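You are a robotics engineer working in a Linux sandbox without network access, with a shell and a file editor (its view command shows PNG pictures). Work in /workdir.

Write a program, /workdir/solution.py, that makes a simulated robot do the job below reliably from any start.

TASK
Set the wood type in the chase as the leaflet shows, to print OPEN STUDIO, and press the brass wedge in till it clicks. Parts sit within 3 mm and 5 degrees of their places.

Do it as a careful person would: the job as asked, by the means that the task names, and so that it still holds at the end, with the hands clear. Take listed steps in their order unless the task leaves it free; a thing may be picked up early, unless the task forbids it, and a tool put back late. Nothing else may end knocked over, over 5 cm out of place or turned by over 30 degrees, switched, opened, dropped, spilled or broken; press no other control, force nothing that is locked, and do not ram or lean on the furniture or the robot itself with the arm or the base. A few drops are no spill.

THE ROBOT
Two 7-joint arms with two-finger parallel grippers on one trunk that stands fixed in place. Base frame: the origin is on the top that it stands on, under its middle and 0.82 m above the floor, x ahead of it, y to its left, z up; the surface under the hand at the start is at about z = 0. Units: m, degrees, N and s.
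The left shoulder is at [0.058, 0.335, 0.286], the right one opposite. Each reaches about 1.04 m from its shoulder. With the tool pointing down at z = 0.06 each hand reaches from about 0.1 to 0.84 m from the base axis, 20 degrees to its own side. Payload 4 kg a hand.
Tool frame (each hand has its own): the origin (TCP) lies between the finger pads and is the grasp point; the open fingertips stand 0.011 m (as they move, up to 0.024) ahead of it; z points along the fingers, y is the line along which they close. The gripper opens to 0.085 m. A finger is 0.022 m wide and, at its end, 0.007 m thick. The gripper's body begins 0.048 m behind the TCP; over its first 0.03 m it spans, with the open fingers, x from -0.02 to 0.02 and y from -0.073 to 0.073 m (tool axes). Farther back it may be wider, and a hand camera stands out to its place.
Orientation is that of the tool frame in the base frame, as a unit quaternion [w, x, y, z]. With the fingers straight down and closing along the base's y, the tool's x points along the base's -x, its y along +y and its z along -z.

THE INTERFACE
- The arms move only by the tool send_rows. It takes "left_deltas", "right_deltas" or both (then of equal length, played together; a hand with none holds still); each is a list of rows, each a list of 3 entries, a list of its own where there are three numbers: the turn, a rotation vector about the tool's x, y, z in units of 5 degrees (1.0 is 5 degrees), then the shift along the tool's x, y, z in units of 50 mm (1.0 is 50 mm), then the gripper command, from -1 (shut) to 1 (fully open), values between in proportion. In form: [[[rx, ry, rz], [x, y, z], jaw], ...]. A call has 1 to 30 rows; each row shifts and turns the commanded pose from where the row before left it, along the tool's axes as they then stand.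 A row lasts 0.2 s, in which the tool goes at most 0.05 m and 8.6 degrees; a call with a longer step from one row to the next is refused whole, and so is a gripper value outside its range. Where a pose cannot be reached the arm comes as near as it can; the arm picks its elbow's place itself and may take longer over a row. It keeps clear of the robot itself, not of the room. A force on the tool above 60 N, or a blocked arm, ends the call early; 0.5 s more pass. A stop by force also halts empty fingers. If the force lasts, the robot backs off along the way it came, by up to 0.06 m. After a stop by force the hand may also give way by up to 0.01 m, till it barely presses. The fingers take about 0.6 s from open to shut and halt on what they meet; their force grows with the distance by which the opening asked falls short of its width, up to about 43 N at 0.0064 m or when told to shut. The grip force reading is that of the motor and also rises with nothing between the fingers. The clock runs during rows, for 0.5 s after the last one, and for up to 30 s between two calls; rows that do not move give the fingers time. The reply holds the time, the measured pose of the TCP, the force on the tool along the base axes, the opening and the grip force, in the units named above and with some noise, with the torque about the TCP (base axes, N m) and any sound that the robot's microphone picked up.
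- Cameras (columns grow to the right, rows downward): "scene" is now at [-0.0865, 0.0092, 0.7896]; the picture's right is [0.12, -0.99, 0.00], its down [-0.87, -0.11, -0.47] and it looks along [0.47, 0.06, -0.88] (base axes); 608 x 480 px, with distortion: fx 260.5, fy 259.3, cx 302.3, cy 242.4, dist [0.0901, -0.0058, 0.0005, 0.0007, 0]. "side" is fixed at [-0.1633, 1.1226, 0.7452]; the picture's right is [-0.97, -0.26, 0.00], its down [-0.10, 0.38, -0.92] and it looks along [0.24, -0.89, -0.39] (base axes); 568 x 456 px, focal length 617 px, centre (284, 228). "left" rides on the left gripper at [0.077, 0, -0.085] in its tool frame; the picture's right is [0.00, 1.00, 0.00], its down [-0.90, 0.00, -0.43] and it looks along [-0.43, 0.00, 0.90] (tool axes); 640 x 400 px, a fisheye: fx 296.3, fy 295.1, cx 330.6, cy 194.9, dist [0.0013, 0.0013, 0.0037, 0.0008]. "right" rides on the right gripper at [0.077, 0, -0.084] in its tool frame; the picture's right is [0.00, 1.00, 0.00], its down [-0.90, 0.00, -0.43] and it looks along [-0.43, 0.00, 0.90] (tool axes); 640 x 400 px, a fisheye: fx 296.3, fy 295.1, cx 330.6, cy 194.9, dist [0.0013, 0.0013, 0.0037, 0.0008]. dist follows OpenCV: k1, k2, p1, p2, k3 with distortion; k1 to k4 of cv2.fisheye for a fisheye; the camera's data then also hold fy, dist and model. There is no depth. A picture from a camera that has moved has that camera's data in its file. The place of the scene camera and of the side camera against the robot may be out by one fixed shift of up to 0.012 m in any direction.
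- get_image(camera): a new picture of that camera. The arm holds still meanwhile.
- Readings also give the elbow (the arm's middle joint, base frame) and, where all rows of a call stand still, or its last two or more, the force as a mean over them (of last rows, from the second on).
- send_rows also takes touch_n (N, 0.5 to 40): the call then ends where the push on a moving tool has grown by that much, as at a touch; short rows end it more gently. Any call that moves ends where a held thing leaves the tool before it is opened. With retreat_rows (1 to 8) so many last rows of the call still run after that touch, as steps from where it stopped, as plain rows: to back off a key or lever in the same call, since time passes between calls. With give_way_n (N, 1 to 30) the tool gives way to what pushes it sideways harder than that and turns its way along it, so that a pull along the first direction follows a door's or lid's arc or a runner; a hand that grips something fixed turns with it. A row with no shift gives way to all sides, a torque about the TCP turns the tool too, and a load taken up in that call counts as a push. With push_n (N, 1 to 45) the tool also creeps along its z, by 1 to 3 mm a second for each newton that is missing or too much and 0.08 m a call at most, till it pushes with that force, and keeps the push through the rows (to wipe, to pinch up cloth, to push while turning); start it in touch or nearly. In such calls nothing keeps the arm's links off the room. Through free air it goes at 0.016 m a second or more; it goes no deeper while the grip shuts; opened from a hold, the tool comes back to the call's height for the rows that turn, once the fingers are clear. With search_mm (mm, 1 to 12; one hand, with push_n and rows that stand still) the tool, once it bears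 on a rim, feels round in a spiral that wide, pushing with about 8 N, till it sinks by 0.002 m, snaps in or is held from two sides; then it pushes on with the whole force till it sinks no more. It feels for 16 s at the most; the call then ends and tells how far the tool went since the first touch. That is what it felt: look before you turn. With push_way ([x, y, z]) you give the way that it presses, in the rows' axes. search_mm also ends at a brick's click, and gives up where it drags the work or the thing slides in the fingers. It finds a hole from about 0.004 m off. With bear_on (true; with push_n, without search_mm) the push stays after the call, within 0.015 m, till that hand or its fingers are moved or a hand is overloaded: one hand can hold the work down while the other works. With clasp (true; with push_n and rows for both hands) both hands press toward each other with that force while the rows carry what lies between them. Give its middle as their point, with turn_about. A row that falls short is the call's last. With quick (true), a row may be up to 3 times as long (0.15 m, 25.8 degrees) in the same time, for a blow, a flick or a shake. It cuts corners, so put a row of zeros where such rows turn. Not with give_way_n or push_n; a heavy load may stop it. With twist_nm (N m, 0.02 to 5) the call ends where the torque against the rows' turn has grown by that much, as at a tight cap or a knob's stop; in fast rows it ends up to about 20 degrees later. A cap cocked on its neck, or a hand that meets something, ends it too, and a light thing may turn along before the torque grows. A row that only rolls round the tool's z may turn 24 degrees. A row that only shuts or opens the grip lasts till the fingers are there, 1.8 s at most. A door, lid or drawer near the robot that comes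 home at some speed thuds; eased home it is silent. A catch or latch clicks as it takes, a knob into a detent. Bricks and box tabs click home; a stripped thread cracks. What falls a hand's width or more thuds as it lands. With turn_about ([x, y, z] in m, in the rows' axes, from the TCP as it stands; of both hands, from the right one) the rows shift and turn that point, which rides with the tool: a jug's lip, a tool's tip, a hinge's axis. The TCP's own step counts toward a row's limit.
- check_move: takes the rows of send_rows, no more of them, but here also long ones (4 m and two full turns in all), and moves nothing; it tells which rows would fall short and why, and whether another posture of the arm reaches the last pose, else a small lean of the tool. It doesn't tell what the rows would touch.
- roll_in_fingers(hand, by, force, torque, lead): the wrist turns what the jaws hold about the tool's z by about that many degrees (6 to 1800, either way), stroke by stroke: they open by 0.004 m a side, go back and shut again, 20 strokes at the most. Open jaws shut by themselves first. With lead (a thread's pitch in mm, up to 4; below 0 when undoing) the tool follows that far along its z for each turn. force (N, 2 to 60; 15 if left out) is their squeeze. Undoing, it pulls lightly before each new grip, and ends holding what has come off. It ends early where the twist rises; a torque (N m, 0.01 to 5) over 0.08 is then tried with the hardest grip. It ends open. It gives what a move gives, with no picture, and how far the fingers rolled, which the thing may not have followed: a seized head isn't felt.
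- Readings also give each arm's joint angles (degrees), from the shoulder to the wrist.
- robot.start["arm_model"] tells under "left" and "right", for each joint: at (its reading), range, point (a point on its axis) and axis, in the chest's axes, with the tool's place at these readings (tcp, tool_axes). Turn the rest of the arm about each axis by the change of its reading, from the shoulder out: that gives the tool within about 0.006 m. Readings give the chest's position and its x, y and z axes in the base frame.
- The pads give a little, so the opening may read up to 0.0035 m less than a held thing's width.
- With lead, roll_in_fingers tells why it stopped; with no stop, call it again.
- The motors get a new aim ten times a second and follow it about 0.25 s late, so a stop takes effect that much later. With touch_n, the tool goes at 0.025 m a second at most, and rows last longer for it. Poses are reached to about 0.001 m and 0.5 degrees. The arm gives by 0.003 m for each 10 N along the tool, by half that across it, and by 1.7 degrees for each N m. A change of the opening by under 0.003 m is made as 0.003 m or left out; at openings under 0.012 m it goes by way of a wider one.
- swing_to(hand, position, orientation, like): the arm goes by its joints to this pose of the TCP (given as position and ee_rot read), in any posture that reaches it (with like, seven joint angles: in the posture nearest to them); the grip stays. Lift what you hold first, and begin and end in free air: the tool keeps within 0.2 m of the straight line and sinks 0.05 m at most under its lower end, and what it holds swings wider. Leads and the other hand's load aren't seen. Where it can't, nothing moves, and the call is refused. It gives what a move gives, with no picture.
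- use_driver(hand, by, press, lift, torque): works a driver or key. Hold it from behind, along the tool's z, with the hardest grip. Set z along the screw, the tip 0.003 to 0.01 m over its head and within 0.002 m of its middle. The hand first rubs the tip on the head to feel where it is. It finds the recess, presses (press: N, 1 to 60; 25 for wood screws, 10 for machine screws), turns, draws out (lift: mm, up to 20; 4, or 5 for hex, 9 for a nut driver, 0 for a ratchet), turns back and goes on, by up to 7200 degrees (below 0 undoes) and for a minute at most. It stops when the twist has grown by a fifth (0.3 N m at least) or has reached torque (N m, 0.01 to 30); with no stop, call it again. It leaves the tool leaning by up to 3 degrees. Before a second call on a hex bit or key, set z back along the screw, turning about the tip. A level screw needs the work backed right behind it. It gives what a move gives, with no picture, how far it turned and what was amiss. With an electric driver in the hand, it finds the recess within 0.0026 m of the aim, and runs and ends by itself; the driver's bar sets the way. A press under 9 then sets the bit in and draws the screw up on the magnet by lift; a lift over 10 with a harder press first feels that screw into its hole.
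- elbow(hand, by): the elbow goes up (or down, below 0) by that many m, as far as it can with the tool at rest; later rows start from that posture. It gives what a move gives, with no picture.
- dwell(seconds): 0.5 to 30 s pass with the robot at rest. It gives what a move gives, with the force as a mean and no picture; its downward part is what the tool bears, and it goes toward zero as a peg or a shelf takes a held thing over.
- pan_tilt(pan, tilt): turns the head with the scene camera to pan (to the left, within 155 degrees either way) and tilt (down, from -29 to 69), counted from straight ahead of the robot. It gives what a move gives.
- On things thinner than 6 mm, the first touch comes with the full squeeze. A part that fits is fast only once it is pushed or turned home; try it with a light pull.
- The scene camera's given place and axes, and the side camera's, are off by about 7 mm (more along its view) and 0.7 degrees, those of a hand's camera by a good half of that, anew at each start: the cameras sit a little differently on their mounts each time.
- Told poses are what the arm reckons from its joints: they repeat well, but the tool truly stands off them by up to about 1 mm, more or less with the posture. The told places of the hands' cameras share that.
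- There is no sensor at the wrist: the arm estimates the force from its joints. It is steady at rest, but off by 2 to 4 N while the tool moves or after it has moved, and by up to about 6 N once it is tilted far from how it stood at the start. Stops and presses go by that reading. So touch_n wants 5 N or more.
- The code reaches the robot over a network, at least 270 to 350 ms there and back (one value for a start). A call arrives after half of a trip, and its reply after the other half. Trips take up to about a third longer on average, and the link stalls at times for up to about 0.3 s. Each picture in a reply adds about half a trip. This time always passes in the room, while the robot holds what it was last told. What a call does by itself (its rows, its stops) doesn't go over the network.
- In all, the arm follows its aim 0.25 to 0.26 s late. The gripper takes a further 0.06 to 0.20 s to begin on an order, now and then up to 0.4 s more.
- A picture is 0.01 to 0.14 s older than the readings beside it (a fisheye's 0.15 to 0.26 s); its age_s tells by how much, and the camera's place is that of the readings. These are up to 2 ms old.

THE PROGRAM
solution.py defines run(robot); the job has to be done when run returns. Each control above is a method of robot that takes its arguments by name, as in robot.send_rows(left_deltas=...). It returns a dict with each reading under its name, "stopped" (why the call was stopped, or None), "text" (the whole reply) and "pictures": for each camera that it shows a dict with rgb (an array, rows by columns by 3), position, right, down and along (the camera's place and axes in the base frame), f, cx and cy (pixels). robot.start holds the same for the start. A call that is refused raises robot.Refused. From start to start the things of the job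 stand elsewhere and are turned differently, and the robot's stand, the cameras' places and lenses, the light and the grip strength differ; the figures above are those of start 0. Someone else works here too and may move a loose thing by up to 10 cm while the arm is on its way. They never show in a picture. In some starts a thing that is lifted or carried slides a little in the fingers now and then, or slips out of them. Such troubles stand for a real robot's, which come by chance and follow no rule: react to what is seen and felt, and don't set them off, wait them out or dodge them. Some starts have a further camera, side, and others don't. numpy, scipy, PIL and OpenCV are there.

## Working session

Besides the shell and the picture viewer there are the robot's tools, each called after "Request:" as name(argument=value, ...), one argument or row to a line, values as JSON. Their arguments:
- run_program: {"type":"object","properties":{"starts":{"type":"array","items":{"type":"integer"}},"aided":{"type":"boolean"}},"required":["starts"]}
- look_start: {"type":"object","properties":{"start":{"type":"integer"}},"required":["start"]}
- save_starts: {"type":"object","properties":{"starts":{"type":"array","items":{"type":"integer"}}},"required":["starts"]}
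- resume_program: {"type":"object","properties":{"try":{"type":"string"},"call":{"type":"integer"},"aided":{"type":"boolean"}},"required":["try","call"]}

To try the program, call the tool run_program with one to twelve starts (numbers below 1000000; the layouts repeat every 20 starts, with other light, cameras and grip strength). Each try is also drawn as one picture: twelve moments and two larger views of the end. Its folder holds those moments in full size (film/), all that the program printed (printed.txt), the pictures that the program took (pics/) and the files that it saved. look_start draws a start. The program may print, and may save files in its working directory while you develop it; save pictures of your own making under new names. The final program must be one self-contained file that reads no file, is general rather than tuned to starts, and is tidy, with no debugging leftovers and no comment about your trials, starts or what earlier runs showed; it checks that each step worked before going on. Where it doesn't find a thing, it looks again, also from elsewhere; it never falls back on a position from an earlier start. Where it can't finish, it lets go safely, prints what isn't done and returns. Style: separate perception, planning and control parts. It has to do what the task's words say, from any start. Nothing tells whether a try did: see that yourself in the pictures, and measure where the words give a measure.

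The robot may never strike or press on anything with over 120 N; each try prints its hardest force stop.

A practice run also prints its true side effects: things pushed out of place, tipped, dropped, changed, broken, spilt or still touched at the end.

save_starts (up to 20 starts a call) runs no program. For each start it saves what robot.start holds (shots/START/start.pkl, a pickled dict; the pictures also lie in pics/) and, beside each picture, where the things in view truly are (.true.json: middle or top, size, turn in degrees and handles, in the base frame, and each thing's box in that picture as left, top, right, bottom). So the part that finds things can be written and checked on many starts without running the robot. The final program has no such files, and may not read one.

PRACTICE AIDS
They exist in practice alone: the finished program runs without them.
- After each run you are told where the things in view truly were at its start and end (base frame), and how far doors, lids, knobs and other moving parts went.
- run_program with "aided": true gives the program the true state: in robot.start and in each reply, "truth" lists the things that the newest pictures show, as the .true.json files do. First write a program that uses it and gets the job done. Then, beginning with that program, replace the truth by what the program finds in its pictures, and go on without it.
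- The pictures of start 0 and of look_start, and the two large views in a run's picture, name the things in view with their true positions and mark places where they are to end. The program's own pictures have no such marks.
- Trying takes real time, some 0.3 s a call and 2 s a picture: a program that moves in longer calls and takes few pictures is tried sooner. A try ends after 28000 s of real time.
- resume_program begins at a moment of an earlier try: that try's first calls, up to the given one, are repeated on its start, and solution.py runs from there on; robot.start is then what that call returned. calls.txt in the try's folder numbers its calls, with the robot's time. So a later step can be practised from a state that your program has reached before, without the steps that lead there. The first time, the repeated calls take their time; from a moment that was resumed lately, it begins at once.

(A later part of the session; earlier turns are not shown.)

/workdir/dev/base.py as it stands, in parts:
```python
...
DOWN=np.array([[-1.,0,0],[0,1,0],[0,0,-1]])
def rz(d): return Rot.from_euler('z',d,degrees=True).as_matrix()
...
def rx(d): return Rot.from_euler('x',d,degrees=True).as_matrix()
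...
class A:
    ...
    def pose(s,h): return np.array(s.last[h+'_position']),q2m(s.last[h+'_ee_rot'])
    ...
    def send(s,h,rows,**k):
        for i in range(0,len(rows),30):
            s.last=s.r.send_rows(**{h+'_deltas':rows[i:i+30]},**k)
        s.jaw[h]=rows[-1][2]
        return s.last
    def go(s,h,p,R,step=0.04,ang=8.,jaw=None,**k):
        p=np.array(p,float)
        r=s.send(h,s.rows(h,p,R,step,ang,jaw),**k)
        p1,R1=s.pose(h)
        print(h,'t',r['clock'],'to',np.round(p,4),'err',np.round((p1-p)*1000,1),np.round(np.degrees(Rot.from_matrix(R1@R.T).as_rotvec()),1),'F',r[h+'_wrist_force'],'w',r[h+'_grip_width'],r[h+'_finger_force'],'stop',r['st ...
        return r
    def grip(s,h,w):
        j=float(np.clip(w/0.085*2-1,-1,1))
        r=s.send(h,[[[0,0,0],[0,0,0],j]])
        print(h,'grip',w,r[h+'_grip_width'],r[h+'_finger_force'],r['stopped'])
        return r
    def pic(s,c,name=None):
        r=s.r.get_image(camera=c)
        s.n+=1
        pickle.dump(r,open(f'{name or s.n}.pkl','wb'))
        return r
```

Request:
run_program(
  starts=[0],
)

```text
start 0: the program ran to its end; ended at 40 s after 34 calls; force stops 0; side effects: none; picture: runs/002_start0/film.png
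truly, at the start (base frame, m): type chase middle [0.29, -0.013, 0.034], turned -92.0 degrees; letter o block middle [0.298, 0.207, 0.038], turned -92.0 degrees; letter p block middle [0.375, 0.334, 0.038], turned -92.0 degrees; letter e block middle [0.223, 0.145, 0.038], turned -92.0 degrees; letter n block middle [0.3, 0.272, 0.038], turned -92.0 degrees; letter s block middle [0.231, 0.34, 0.038], turned -92.0 degrees; letter t block middle [0.367, 0.139, 0.038], turned -92.0 degrees; letter u block middle [0.372, 0.269, 0.038], turned -92.0 degrees; letter d block middle [0.228, 0.275, 0.038], turned -92.0 degrees; letter i block middle [0.295, 0.142, 0.038], turned -92.0 degrees; letter o block middle [0.226, 0.21, 0.038], turned -92.0 degrees; end spacer middle [0.353, -0.19, 0.036], turned -92.0 degrees; spacing strip middle [0.275, -0.272, 0.036], turned -92.0 degrees; locking wedge middle [0.21, -0.27, 0.037], turned -92.0 degrees; type setting leaflet middle [0.52, -0.134, 0.143], turned -91.0 degrees; filbert brush middle [0.648, 0.253, 0.144], turned 126.0 degrees
truly, at the end (base frame, m): type chase middle [0.29, -0.013, 0.034], turned -92.0 degrees; letter o block middle [0.298, 0.207, 0.038], turned -92.0 degrees; letter p block middle [0.375, 0.334, 0.038], turned -92.0 degrees; letter e block middle [0.223, 0.145, 0.038], turned -92.0 degrees; letter n block middle [0.3, 0.272, 0.038], turned -92.0 degrees; letter s block middle [0.231, 0.34, 0.038], turned -92.0 degrees; letter t block middle [0.367, 0.139, 0.038], turned -92.0 degrees; letter u block middle [0.372, 0.269, 0.038], turned -92.0 degrees; letter d block middle [0.228, 0.275, 0.038], turned -92.0 degrees; letter i block middle [0.295, 0.142, 0.038], turned -92.0 degrees; letter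 o block middle [0.226, 0.21, 0.038], turned -92.0 degrees; end spacer middle [0.353, -0.19, 0.036], turned -92.0 degrees; spacing strip middle [0.275, -0.272, 0.036], turned -92.0 degrees; locking wedge middle [0.21, -0.27, 0.037], turned -92.0 degrees; letter l block middle [0.37, 0.204, 0.038], turned -92.0 degrees; letter r block middle [0.303, 0.337, 0.038], turned -92.0 degrees
', 'left_joint angles', 'left_elbow', 'right_position', 'right_ee_rot', 'right_wrist_force', 'right_moment', 'right_grip_width', 'right_finger_force', 'right_joint angles', 'right_elbow', "right joints allow a turn about the tool's z of", 'chest position', 'chest axes', 'head pan, tilt', 'pictures'])
right t 3.8 to [ 0.426 -0.02   0.19 ] err [-1.  -0.1 -0.6] [-0.3  0.5  0.1] F [2.9, 0.1, -1.8] w 0.0853 0.0 stop None []
right t 5.6 to [ 0.39 -0.02  0.1 ] err [ 0.4  0.9 -0.9] [ 0.3 -0.3 -0. ] F [-0.4, -1.5, -0.8] w 0.0853 0.2 stop None []
right t 7.8 to [ 0.426 -0.134  0.19 ] err [ 0.1 -0.4  0.8] [0.3 0.1 0.1] F [-0.5, -0.6, -1.1] w 0.0853 0.2 stop None []
right t 9.9 to [ 0.39  -0.134  0.1  ] err [-0.3 -0.3 -0.4] [-0.2  0.1 -0.1] F [0.9, -0.3, 1.0] w 0.0853 0.1 stop None []
right t 13.8 to [ 0.426 -0.25   0.19 ] err [-25.6  88.5 -67.6] [-0.2  0.2 -0.1] F [1.8, -0.9, -0.6] w 0.0853 0.1 stop None []
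right t 15.2 to [ 0.39 -0.25  0.1 ] err [10.5 86.7 22.4] [-0.2  0.2 -0.1] F [1.0, -0.7, -2.0] w 0.0853 0.1 stop None []
taken
dict_keys(['stopped', 'text', 'taken', 'pictures'])
right t 17.4 to [ 0.3  -0.25  0.2 ] err [0.3 1.2 1.3] [ 0.2 -0.1  0. ] F [1.4, -0.2, -2.0] w 0.0853 0.0 stop None []
right t 18.8 to [ 0.27 -0.25  0.12] err [-0.3 -1.2  0.1] [-0.5  0.5 -0.1] F [0.9, -0.8, -0.6] w 0.0853 0.0 stop None []
right t 20.3 to [ 0.21  -0.27   0.085] err [33.4 10.3 19.6] [-0.5 -0.1 -0.1] F [1.7, 0.3, -0.9] w 0.0853 0.0 stop None []
right t 22.7 to [ 0.21  -0.27   0.085] err [31.6 10.3 18.7] [ -0.5  -0.2 -82.7] F [2.0, 0.8, -1.5] w 0.0853 0.0 stop None []
right t 25.5 to [ 0.29  -0.013  0.14 ] err [0.2 0.2 0.4] [0.1 0.5 0.2] F [1.8, 0.1, -2.3] w 0.0853 0.2 stop None []
right t 27.2 to [ 0.33  -0.013  0.075] err [ 0.1 -0.3  0. ] [-0.2 -0.2 -0.3] F [0.8, 0.1, -0.1] w 0.0853 0.0 stop None []
right t 29.2 to [ 0.25  -0.013  0.075] err [-0.2 -1.   0.2] [ 0.3 -0.3  0.2] F [-0.8, 2.7, -0.4] w 0.0853 0.0 stop None []
right t 32.0 to [ 0.3  -0.25  0.25] err [ 0.5  0.5 -0.5] [0.3 0.2 0. ] F [0.2, 1.1, -0.6] w 0.0853 0.0 stop None []
left t 34.2 to [0.29 0.24 0.25] err [-0.5 -0.3 -0.3] [ 0.  -0.1  0. ] F [0.4, 1.1, 0.2] w 0.0853 0.0 stop None []
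left t 36.0 to [0.29 0.24 0.14] err [-0.1  0.6 -0.4] [0.  0.2 0. ] F [0.6, 1.0, 0.0] w 0.0853 0.1 stop None []
left t 37.7 to [0.298 0.207 0.08 ] err [0.7 0.1 0.6] [0.1 0.2 0.1] F [1.1, 1.6, 0.1] w 0.0853 0.1 stop None []
left t 39.9 to [0.29 0.24 0.25] err [-1.6  0.   0.5] [ 0.  -0.5 -0.1] F [0.0, 0.8, -0.6] w 0.0853 0.1 stop None []
```

```bash
cd /workdir; ls runs/002_start0 runs/002_start0/pics; head -c 2500 runs/002_start0/printed.txt | tail -c 1500; cat runs/002_start0/calls.txt | cut -c1-200 | head -20
```

```text
runs/002_start0:
1.pkl
10.pkl
11.pkl
12.pkl
13.pkl
14.pkl
15.pkl
2.pkl
3.pkl
4.pkl
5.pkl
6.pkl
7.pkl
8.pkl
9.pkl
calls.txt
film
film.png
pics
printed.txt
solution.py

runs/002_start0/pics:
000_left.json
000_left.png
000_right.json
000_right.png
000_scene.json
000_scene.png
000_side.json
000_side.png
003_right.json
003_right.png
006_right.json
006_right.png
008_right.json
008_right.png
010_right.json
010_right.png
013_right.json
013_right.png
015_right.json
015_right.png
019_right.json
019_right.png
021_right.json
021_right.png
023_right.json
023_right.png
026_right.json
026_right.png
028_right.json
028_right.png
030_right.json
030_right.png
034_left.json
034_left.png
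036_left.json
036_left.png
039_left.json
039_left.png
_wrist_force', 'left_moment', 'left_grip_width', 'left_finger_force', 'left_joint angles', 'left_elbow', 'right_position', 'right_ee_rot', 'right_wrist_force', 'right_moment', 'right_grip_width', 'right_finger_force', 'right_joint angles', 'right_elbow', "right joints allow a turn about the tool's z of", 'chest position', 'chest axes', 'head pan, tilt', 'pictures'])
right t 3.8 to [ 0.426 -0.02   0.19 ] err [-1.  -0.1 -0.6] [-0.3  0.5  0.1] F [2.9, 0.1, -1.8] w 0.0853 0.0 stop None []
right t 5.6 to [ 0.39 -0.02  0.1 ] err [ 0.4  0.9 -0.9] [ 0.3 -0.3 -0. ] F [-0.4, -1.5, -0.8] w 0.0853 0.2 stop None []
right t 7.8 to [ 0.426 -0.134  0.19 ] err [ 0.1 -0.4  0.8] [0.3 0.1 0.1] F [-0.5, -0.6, -1.1] w 0.0853 0.2 stop None []
right t 9.9 to [ 0.39  -0.134  0.1  ] err [-0.3 -0.3 -0.4] [-0.2  0.1 -0.1] F [0.9, -0.3, 1.0] w 0.0853 0.1 stop None []
right t 13.8 to [ 0.426 -0.25   0.19 ] err [-25.6  88.5 -67.6] [-0.2  0.2 -0.1] F [1.8, -0.9, -0.6] w 0.0853 0.1 stop None []
right t 15.2 to [ 0.39 -0.25  0.1 ] err [10.5 86.7 22.4] [-0.2  0.2 -0.1] F [1.0, -0.7, -2.0] w 0.0853 0.1 stop None []
taken
dict_keys(['stopped', 'text', 'taken', 'pictures'])
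right t 17.4 to [ 0.3  -0.25  0.2 ] err [0.3 1.2 1.3] [ 0.2 -0.1  0. ] F [1.4, -0.2, -2.0] w 0.0853 0.0 stop None []
right t 18.8 to [ 0.27 -0.25  0.12] err [-0.3 -1.2  0.1] [-0.5  0.5 -0.1] F [0.9, -0.8, -0.6] w 0.0853 0.0 stop None []
right t 20.3 to [ 0.21  -0.27   0.085] err [33.4 10.3 19.6] [-0.5 -0.1 -0.1] F [1.7, 0.3, -0.9] w 0.0853 0.01 1.5 s send_rows
2 3.8 s send_rows
3 4.1 s get_image
4 5.6 s send_rows
5 5.9 s get_image
6 7.8 s send_rows
7 8.1 s get_image
8 9.9 s send_rows
9 10.2 s get_image
10 13.8 s send_rows
11 14.1 s get_image
12 15.2 s send_rows
13 15.5 s get_image
14 17.4 s send_rows
15 18.8 s send_rows
16 19.1 s get_image
17 20.3 s send_rows
18 20.6 s get_image
19 22.7 s send_rows
20 23.0 s get_image
```

```bash
cd /workdir; head -c 1100 runs/002_start0/printed.txt; python3 -c "
import cv2,numpy as np
d='runs/002_start0/pics/'
def L(n): return cv2.resize(cv2.imread(d+n)[::-1,::-1],None,fx=1.5,fy=1.5,interpolation=cv2.INTER_CUBIC)
cv2.imwrite('pics/a.png',np.vstack([np.hstack([L('003_right.png'),L('008_right.png')]),np.hstack([L('006_right.png'),L('010_right.png')])]))
cv2.imwrite('pics/b.png',np.vstack([np.hstack([L('019_right.png'),L('021_right.png')]),np.hstack([L('026_right.png'),L('030_right.png')])]))
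"
```

```text
None
right t 1.5 to [ 0.3  -0.14  0.3 ] err [-0.1  0.2  0.2] [ 0.  -0.3 -0.1] F [1.0, -0.2, -0.4] w 0.0853 0.0 stop None []
clock: 1.5
left_position: [0.4838, 0.2473, 0.3111]
left_ee_rot: [0.0, 0.0, 1.0, 0.0]
left_wrist_force: [0.1, -0.1, -0.1]
left_moment: [-0.02, 0.05, -0.01]
left_grip_width: 0.0853
left_finger_force: 0.0
left_joint angles: [-17.6, 22.2, -41.8, 84.1, 14.9, 79.4, 155.1]
left_elbow: [0.2061, 0.3841, 0.677]
right_position: [0.2999, -0.1398, 0.3002]
right_ee_rot: [0.003, 0.001, 1.0, 0.0]
right_wrist_force: [1.0, -0.2, -0.4]
right_moment: [0.02, 0.13, -0.17]
right_grip_width: 0.0853
right_finger_force: 0.0
right_joint angles: [-0.5, 2.3, -39.9, 106.2, 1.8, 71.8, 140.0]
right_elbow: [0.073, -0.3369, 0.706]
right joints allow a turn about the tool's z of: [310.0, -30.0]
chest position: [0.0, -0.0001, 0.2858]
chest axes: [[1.0, 0.0, 0.0], [0.0, 1.0, 0.0], [0.0, 0.0, 1.0]]
head pan, tilt: [7.1, 61.8]
dict_keys(['stopped', 'text', 'clock', 'left_position', 'left_ee_rot', 'left_wrist_force', 'left_moment', 'left_grip_width', 'left_finger_force', 'left_joint angles', 'left_elb
```

View /workdir/pics/a.png

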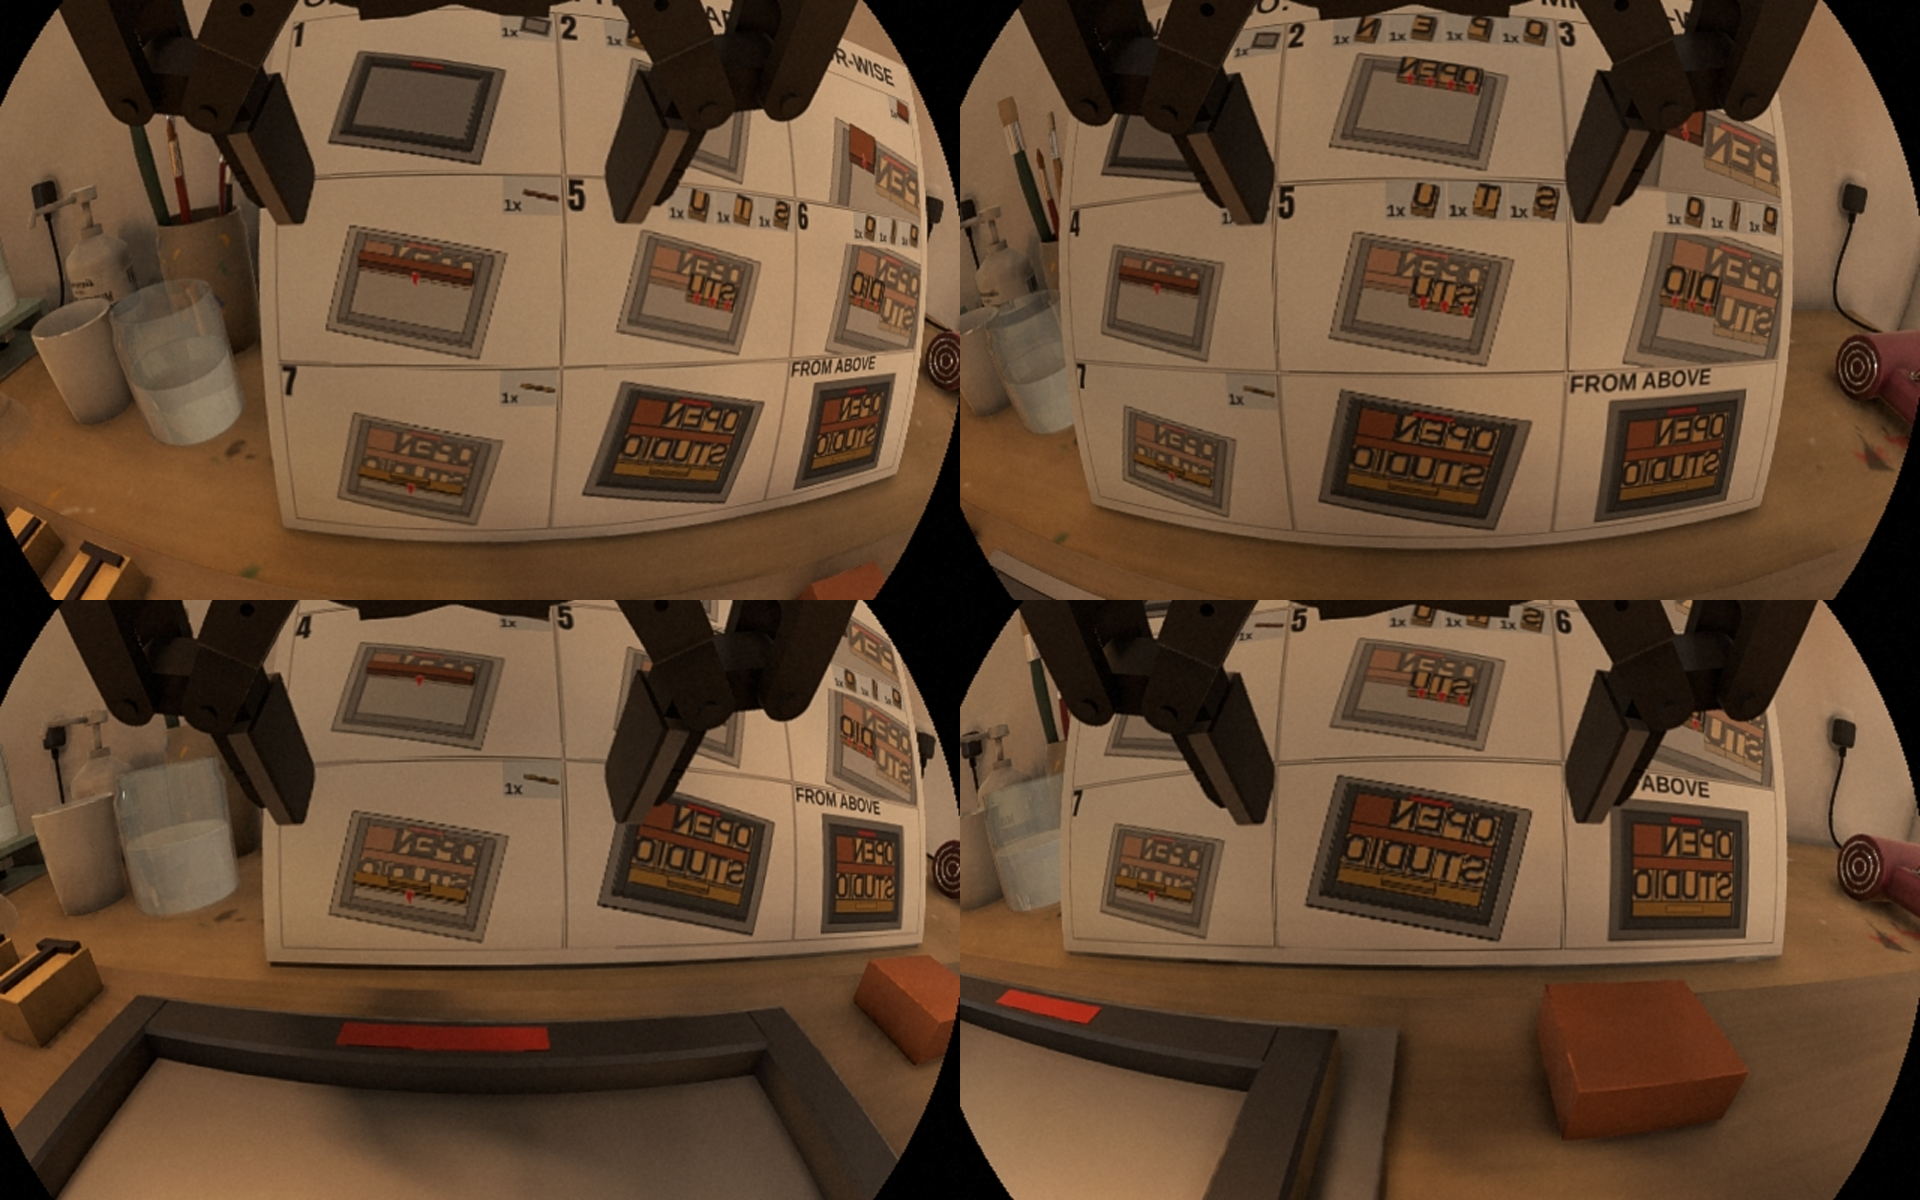

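View /workdir/pics/b.png

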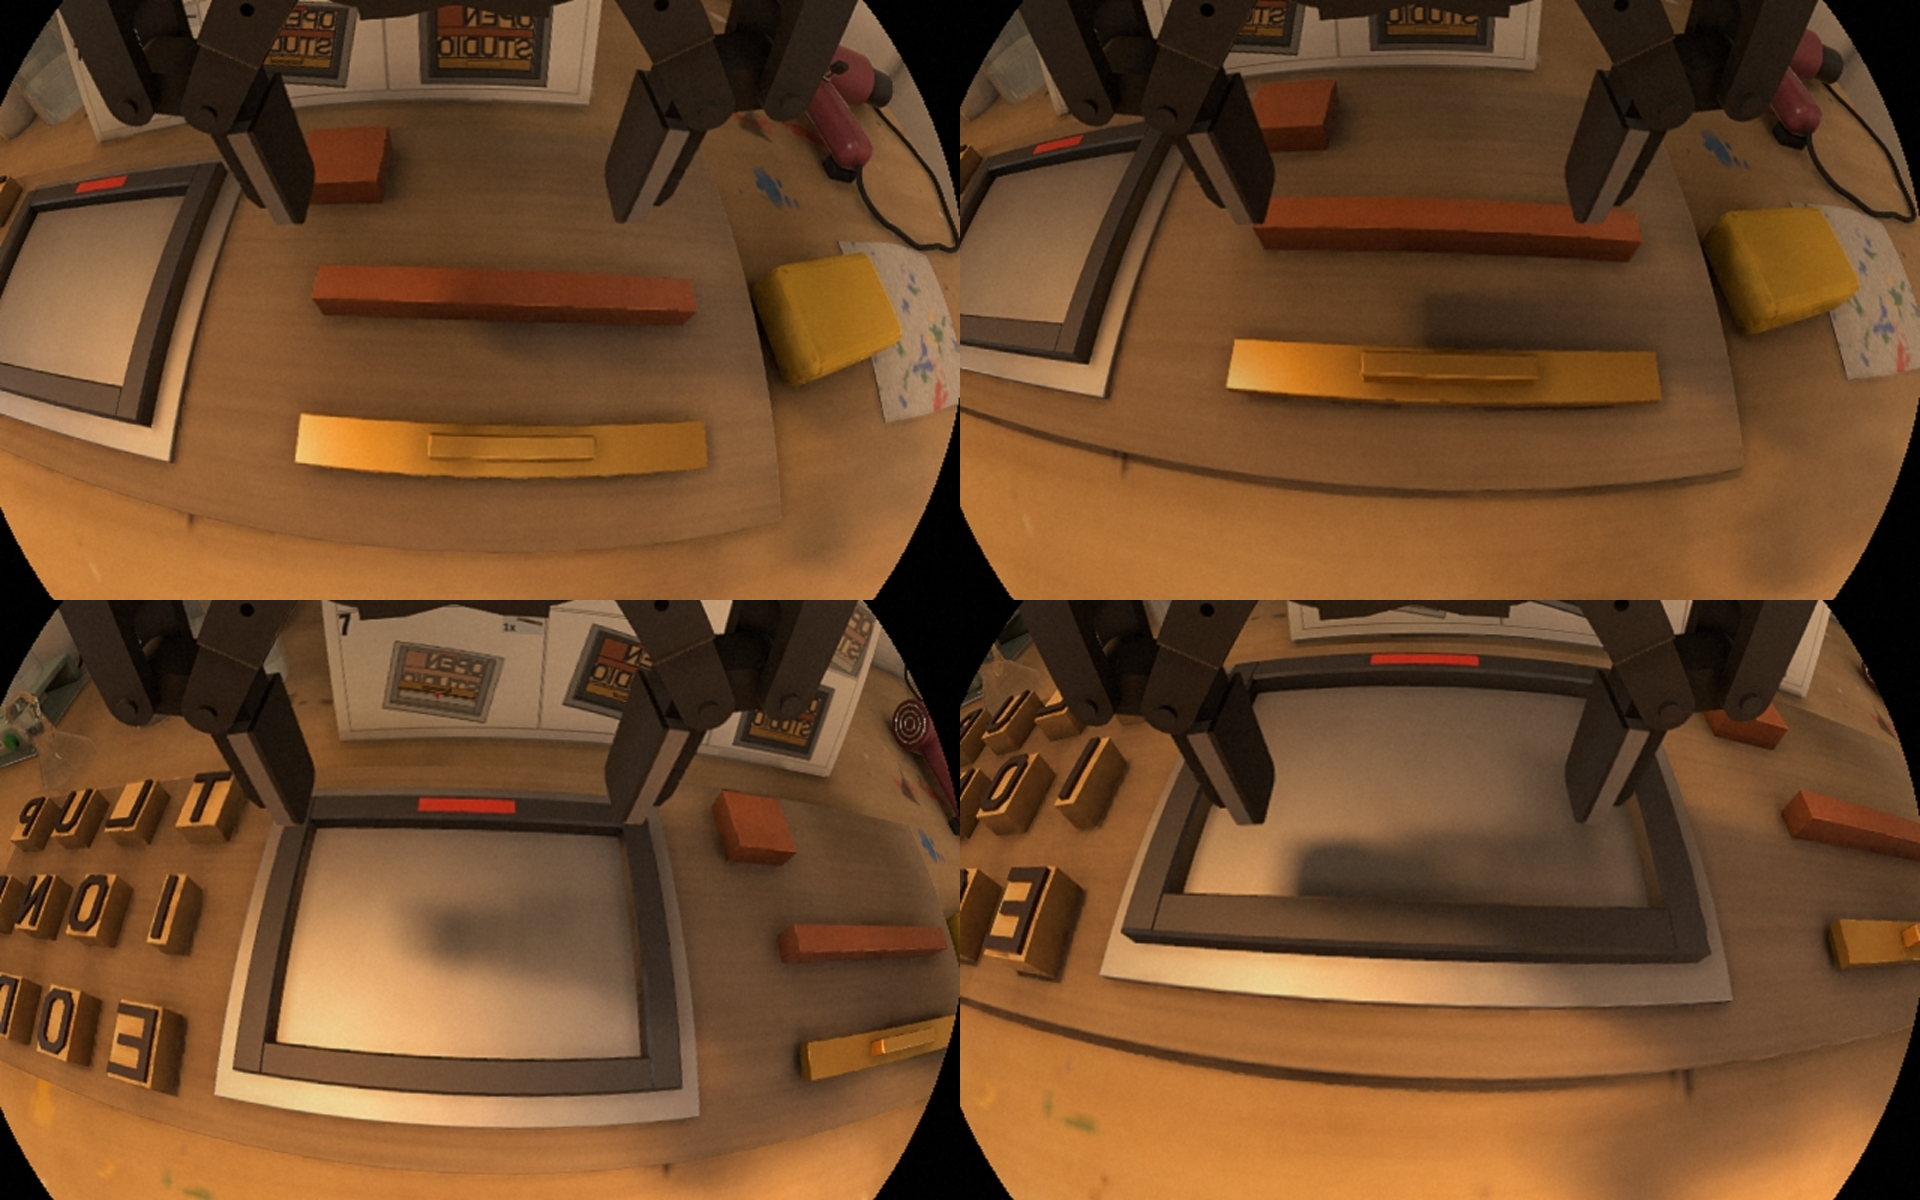

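View /workdir/runs/002_start0/film.png

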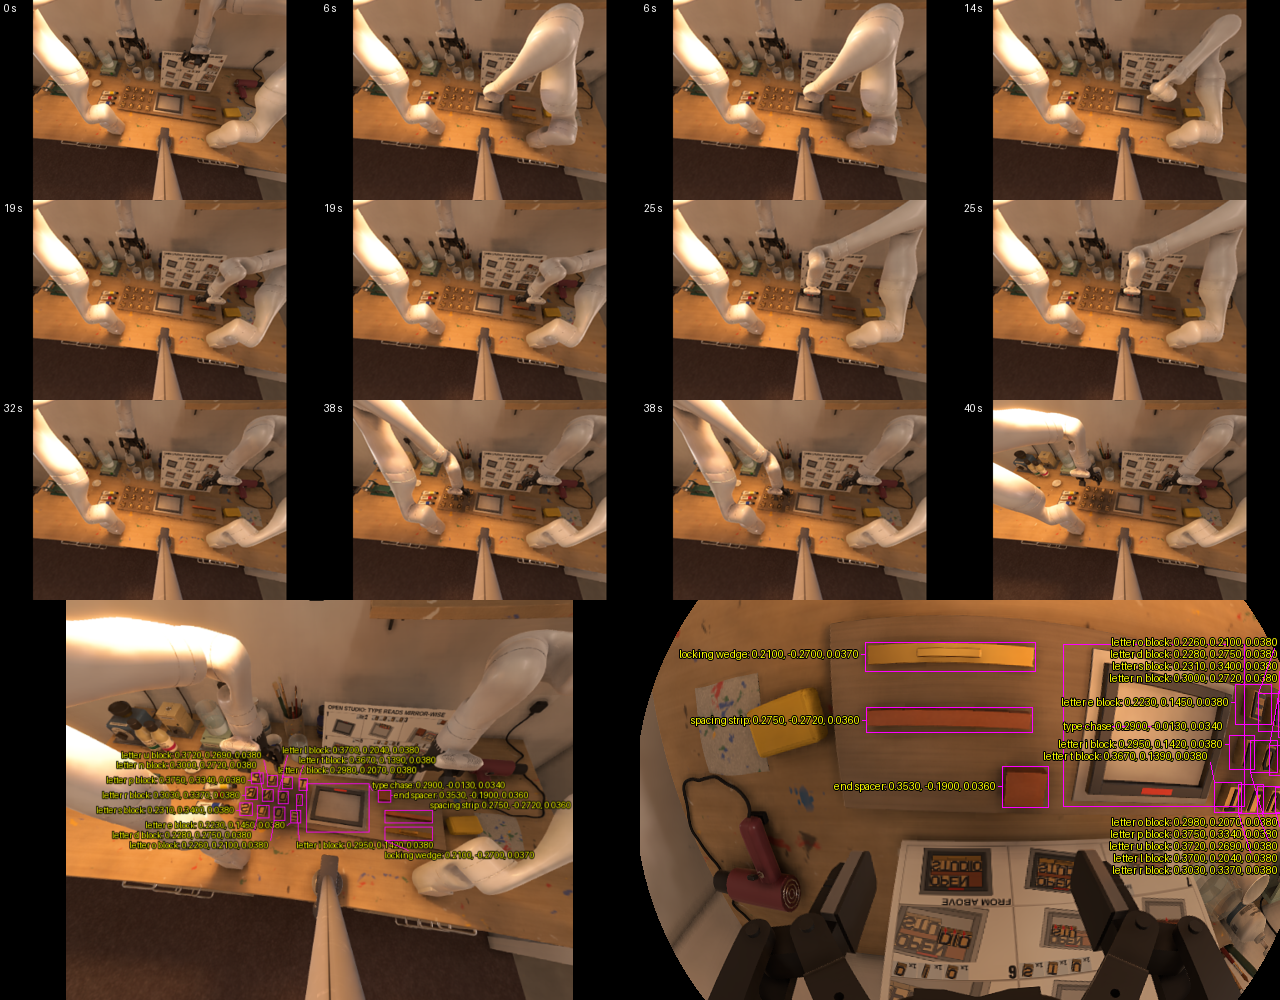

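```bash
cd /workdir; cat > dev/cam.py <<'E'
import numpy as np, cv2, json, pickle
def load(path):
    d=json.load(open(path.replace('.png','.json')))
    p={k:(np.array(v) if isinstance(v,list) else v) for k,v in d.items()}
    p['rgb']=cv2.imread(path)[:,:,::-1].copy()
    return p
def project(p,X):
    X=np.asarray(X,float)
    d=X-p['position']
    x=d@p['right'];y=d@p['down'];z=d@p['along']
    fy=p.get('fy',p['f'])
    if p.get('model')=='fisheye':
        r=np.hypot(x,y)+1e-12; t=np.arctan2(r,z); k=p['dist']; t2=t*t
        s=t*(1+t2*(k[0]+t2*(k[1]+t2*(k[2]+t2*k[3]))))/r
        return np.stack([p['cx']+p['f']*x*s,p['cy']+fy*y*s],-1)
    x=x/z;y=y/z
    if 'dist' in p:
        k1,k2,p1,p2,k3=p['dist'];r2=x*x+y*y;g=1+r2*(k1+r2*(k2+r2*k3))
        x,y=x*g+2*p1*x*y+p2*(r2+2*x*x),y*g+p1*(r2+2*y*y)+2*p2*x*y
    return np.stack([p['cx']+p['f']*x,p['cy']+fy*y],-1)
def ortho(p,c,yaw,z,w,h,res):
    """view from above: right = board's -y, up = +x"""
    a=np.radians(yaw); ex=np.array([np.cos(a),np.sin(a),0]); ey=np.array([-np.sin(a),np.cos(a),0])
    u=(np.arange(int(round(w/res)))+.5)*res-w/2; v=h/2-(np.arange(int(round(h/res)))+.5)*res
    X=np.array([c[0],c[1],z])+u[None,:,None]*ex+v[:,None,None]*ey
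    m=project(p,X).astype(np.float32)
    return cv2.remap(p['rgb'],m[...,0],m[...,1],cv2.INTER_CUBIC)
E
python3 -c "
import sys; sys.path.insert(0,'dev')
from cam import *
d='runs/002_start0/pics/'
a=ortho(load(d+'026_right.png'),(0.29,-0.013),-92,0.041,0.26,0.2,0.00033333)
b=ortho(load(d+'036_left.png'),(0.299,0.24),-92,0.048,0.26,0.2,0.00033333)
for im in (a,b):
  for i in range(0,780,30): cv2.line(im,(i,0),(i,8),(0,255,0),1)
  for i in range(0,600,30): cv2.line(im,(0,i),(8,i),(0,255,0),1)
cv2.imwrite('pics/a.png',np.hstack([b,a])[:,:,::-1])
"
```

```text
(no output)
```

View /workdir/pics/a.png

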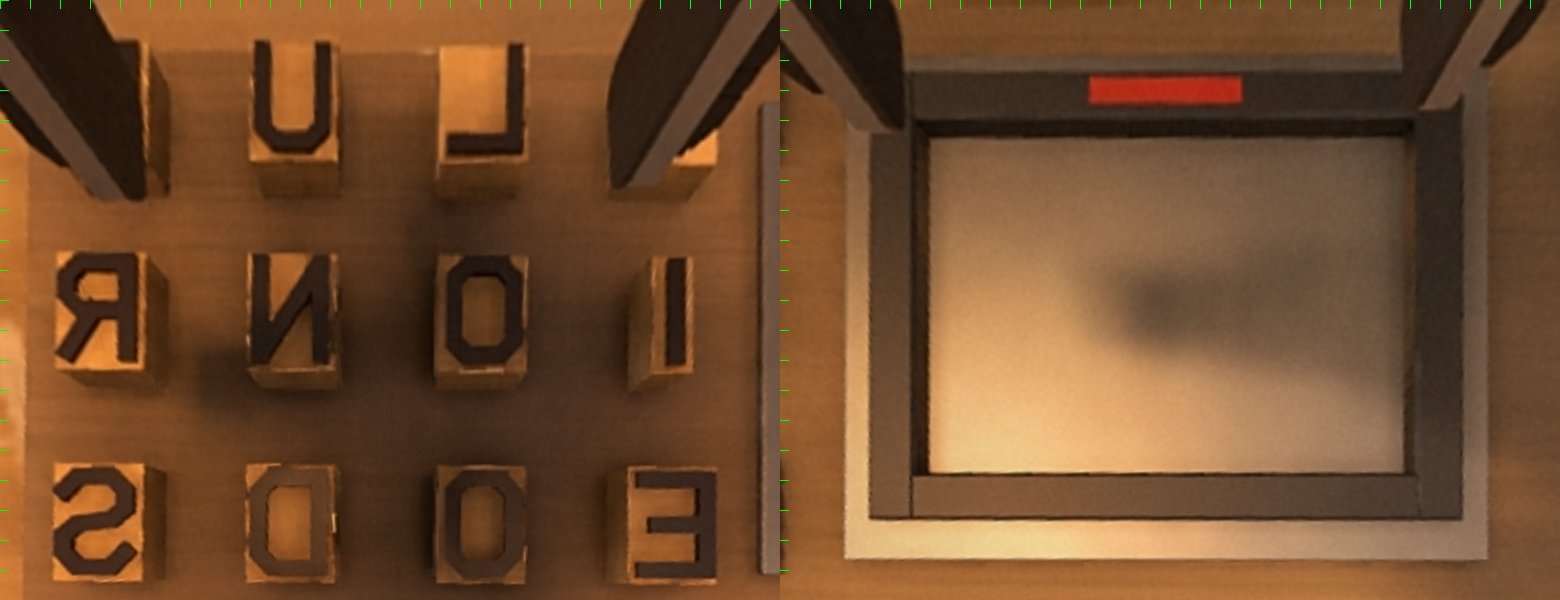

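```bash
cd /workdir; cat > dev/e2.py <<'E'
import time
def run(robot):
    a=A(robot)
    a.go('right',[0.33,-0.2,0.25],DOWN)
    a.go('left',[0.35,0.3,0.25],DOWN)
    for h in ('left','right'):
        print([ (k,v) for k,v in a.last.items() if 'allow' in k])
        for yaw in (90,-90):
            for p in ([0.21,-0.27,0.06],[0.2,0.42,0.06],[0.29,0,0.06]):
                p0,R0=a.pose(h); R=rz(yaw)@DOWN
                rv=Rot.from_matrix(R0.T@R).as_rotvec(degrees=True)/5
                rows=[[rv.tolist(),[0,0,0],0.2],[[0,0,0],(R.T@(np.array([p[0],p[1],0.15])-p0)/0.05).tolist(),0.2],[[0,0,0],[0,0,(0.15-p[2])/0.05],0.2]]
                r=robot.check_move(**{h+'_deltas':rows})
                print(h,yaw,p,{k:v for k,v in r.items() if k!='text'})
    print(r['text'])
    a.go('right',[0.4,-0.45,0.3],DOWN)
    R=rz(-90)@DOWN
    a.go('left',[0.35,0.2,0.2],DOWN)
    for yaw in (0,-45,-90):
        a.go('left',[0.29,-0.013,0.16],rz(yaw)@DOWN); a.pic('left')
    a.go('left',[0.29,-0.013,0.10],R); a.pic('left')
    a.go('left',[0.29,-0.03,0.07],R); a.pic('left')
    a.go('left',[0.32,-0.06,0.07],R); a.pic('left')
    a.go('left',[0.25,-0.06,0.07],R); a.pic('left')
    # fingertip heights
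    for w in (0.085,0.04,0.016,0.0):
        a.go('left',[0.29,-0.013,0.066],R)
        a.grip('left',w); a.pic('left')
        r=a.go('left',[0.29,-0.013,0.03],R,step=0.002,touch_n=6)
        print(a.pose('left')[0]); 
        r=a.send('left',[[[0,0,0],[0,0,0],a.jaw['left']]]*3); print('  still',r['left_position'],r['left_wrist_force'])
    print(r['text'])
    a.go('left',[0.29,-0.013,0.058],R)
    for d in ([0.07,0,0],[-0.07,0,0],[0,0.09,0],[0,-0.09,0]):
        a.go('left',[0.29,-0.013,0.058],R)
        a.go('left',np.array([0.29,-0.013,0.058])+np.array(d)*0.6,R)
        r=a.go('left',np.array([0.29,-0.013,0.058])+d,R,step=0.002,touch_n=10)
        r=a.send('left',[[[0,0,0],[0,0,0],a.jaw['left']]]*3); print('  still',r['left_position'],r['left_wrist_force'])
    a.go('left',[0.29,-0.013,0.058],R)
    a.go('left',[0.29,-0.013,0.12],R,jaw=1.)
    a.go('left',[0.25,-0.15,0.12],R)
    a.go('left',[0.22,-0.24,0.10],R); a.pic('left')
    a.go('left',[0.215,-0.20,0.075],R); a.pic('left')
    a.go('left',[0.215,-0.16,0.075],rx(-25)@R); a.pic('left')
    a.go('left',[0.25,-0.15,0.15],R)
E
cat dev/base.py dev/e2.py > solution.py
```

```text
(no output)
```

Request:
run_program(
  starts=[0],
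)

```text
start 0: the program ran to its end; ended at 98 s after 77 calls; force stops 0; side effects: none; picture: runs/003_start0/film.png
truly, at the start (base frame, m): type chase middle [0.29, -0.013, 0.034], turned -92.0 degrees; letter o block middle [0.298, 0.207, 0.038], turned -92.0 degrees; letter p block middle [0.375, 0.334, 0.038], turned -92.0 degrees; letter e block middle [0.223, 0.145, 0.038], turned -92.0 degrees; letter n block middle [0.3, 0.272, 0.038], turned -92.0 degrees; letter s block middle [0.231, 0.34, 0.038], turned -92.0 degrees; letter t block middle [0.367, 0.139, 0.038], turned -92.0 degrees; letter u block middle [0.372, 0.269, 0.038], turned -92.0 degrees; letter d block middle [0.228, 0.275, 0.038], turned -92.0 degrees; letter i block middle [0.295, 0.142, 0.038], turned -92.0 degrees; letter o block middle [0.226, 0.21, 0.038], turned -92.0 degrees; end spacer middle [0.353, -0.19, 0.036], turned -92.0 degrees; spacing strip middle [0.275, -0.272, 0.036], turned -92.0 degrees; locking wedge middle [0.21, -0.27, 0.037], turned -92.0 degrees; type setting leaflet middle [0.52, -0.134, 0.143], turned -91.0 degrees; filbert brush middle [0.648, 0.253, 0.144], turned 126.0 degrees
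truly, at the end (base frame, m): type chase middle [0.28, -0.015, 0.034], turned -91.0 degrees; letter o block middle [0.298, 0.207, 0.038], turned -92.0 degrees; letter p block middle [0.375, 0.334, 0.038], turned -92.0 degrees; letter e block middle [0.223, 0.145, 0.038], turned -92.0 degrees; letter n block middle [0.3, 0.272, 0.038], turned -92.0 degrees; letter s block middle [0.231, 0.34, 0.038], turned -92.0 degrees; letter t block middle [0.367, 0.139, 0.038], turned -92.0 degrees; letter u block middle [0.372, 0.269, 0.038], turned -92.0 degrees; letter d block middle [0.228, 0.275, 0.038], turned -92.0 degrees; letter i block middle [0.295, 0.142, 0.038], turned -92.0 degrees; letter o block middle [0.226, 0.21, 0.038], turned -92.0 degrees; end spacer middle [0.353, -0.19, 0.036], turned -92.0 degrees; spacing strip middle [0.275, -0.272, 0.036], turned -92.0 degrees; locking wedge middle [0.21, -0.27, 0.037], turned -92.0 degrees; type board middle [0.289, -0.013, 0.013], turned -92.0 degrees; type setting leaflet middle [0.52, -0.134, 0.143], turned -91.0 degrees
.29  -0.013  0.058] err [ 0.1  0.2 -0.2] [ 0.2  0.  -0. ] F [1.2, 0.6, -0.7] w 0.0 34.3 stop None []
left t 64.7 to [ 0.248 -0.013  0.058] err [-0.7 -0.3  0.1] [ 0.1  0.1 -0. ] F [0.4, 0.5, -0.4] w 0.0 34.7 stop None []
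left t 68.3 to [ 0.22  -0.013  0.058] err [9.5 0.  1.1] [-0.4 -0.6  0.2] F [-0.3, -0.6, 0.1] w 0.0 34.6 stop stopped in row 14 (left hand): the force on the tool changed by as much as was asked; the commanded pose now lies on the row's line, as far along as the tool got []
  still [0.2296, -0.0131, 0.0583] [1.3, -0.3, 2.8]
left t 70.8 to [ 0.29  -0.013  0.058] err [ 0.2  0.  -1.3] [ 0.2  0.  -0.2] F [-0.2, 1.1, -1.7] w 0.0 34.9 stop None []
left t 72.0 to [0.29  0.041 0.058] err [-0.5 -0.1  1. ] [ 0.  -0.3 -0.2] F [-0.8, 1.0, 0.2] w 0.0 35.2 stop None []
left t 75.9 to [0.29  0.077 0.058] err [ -0.4 -15.3  -0.1] [-0.2  0.3 -0. ] F [0.1, 0.9, 0.3] w 0.0 34.8 stop stopped in row 15 (left hand): the force on the tool changed by as much as was asked; the commanded pose now lies on the row's line, as far along as the tool got []
  still [0.2897, 0.0616, 0.0581] [0.1, 0.9, 0.3]
left t 78.5 to [ 0.29  -0.013  0.058] err [-0.3  0.  -1.1] [ 0.4  0.1 -0. ] F [0.5, 0.3, -1.0] w 0.0 34.5 stop None []
left t 79.7 to [ 0.29  -0.067  0.058] err [0.6 0.  0.8] [-0.2 -0.1 -0. ] F [-0.4, 0.9, -0.5] w 0.0 34.5 stop None []
left t 83.0 to [ 0.29  -0.103  0.058] err [ 0.9 20.   0.2] [ 0.2 -0.1 -0.1] F [0.0, 0.8, 0.5] w 0.0 34.1 stop stopped in row 13 (left hand): the force on the tool changed by as much as was asked; the commanded pose now lies on the row's line, as far along as the tool got []
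  still [0.291, -0.0828, 0.0585] [-0.1, 1.0, 0.2]
left t 85.6 to [ 0.29  -0.013  0.058] err [-1.   0.4  0.4] [ 0.1 -0.2  0.4] F [-0.2, 0.7, -0.6] w 0.0 35.0 stop None []
left t 87.0 to [ 0.29  -0.013  0.12 ] err [-0.1 -0.7 -0.1] [-0.2 -0.  -0. ] F [0.0, 0.6, -0.2] w 0.0847 0.0 stop None []
left t 89.3 to [ 0.25 -0.15  0.12] err [1.  0.2 0.5] [-0.   0.2 -0. ] F [0.1, 0.5, -0.8] w 0.0847 0.0 stop None []
left t 90.7 to [ 0.22 -0.24  0.1 ] err [-0.5  0.5 -1.2] [ 0.3  0.3 -0. ] F [0.0, 0.9, -1.0] w 0.0847 0.1 stop None []
left t 93.1 to [ 0.215 -0.2    0.075] err [ 0.  -0.3  0.1] [ 0.2 -0.2 -0. ] F [0.7, 1.0, -1.1] w 0.0847 0.0 stop None []
left t 95.3 to [ 0.215 -0.16   0.075] err [ 0.2 -0.3 -0.4] [-0.1 -0.1 -0.1] F [0.4, 2.7, -1.5] w 0.0847 0.0 stop None []
left t 97.6 to [ 0.25 -0.15  0.15] err [-0.4  0.4  0. ] [-0.4  0.2 -0.2] F [0.0, 0.8, -0.6] w 0.0847 0.1 stop None []
```

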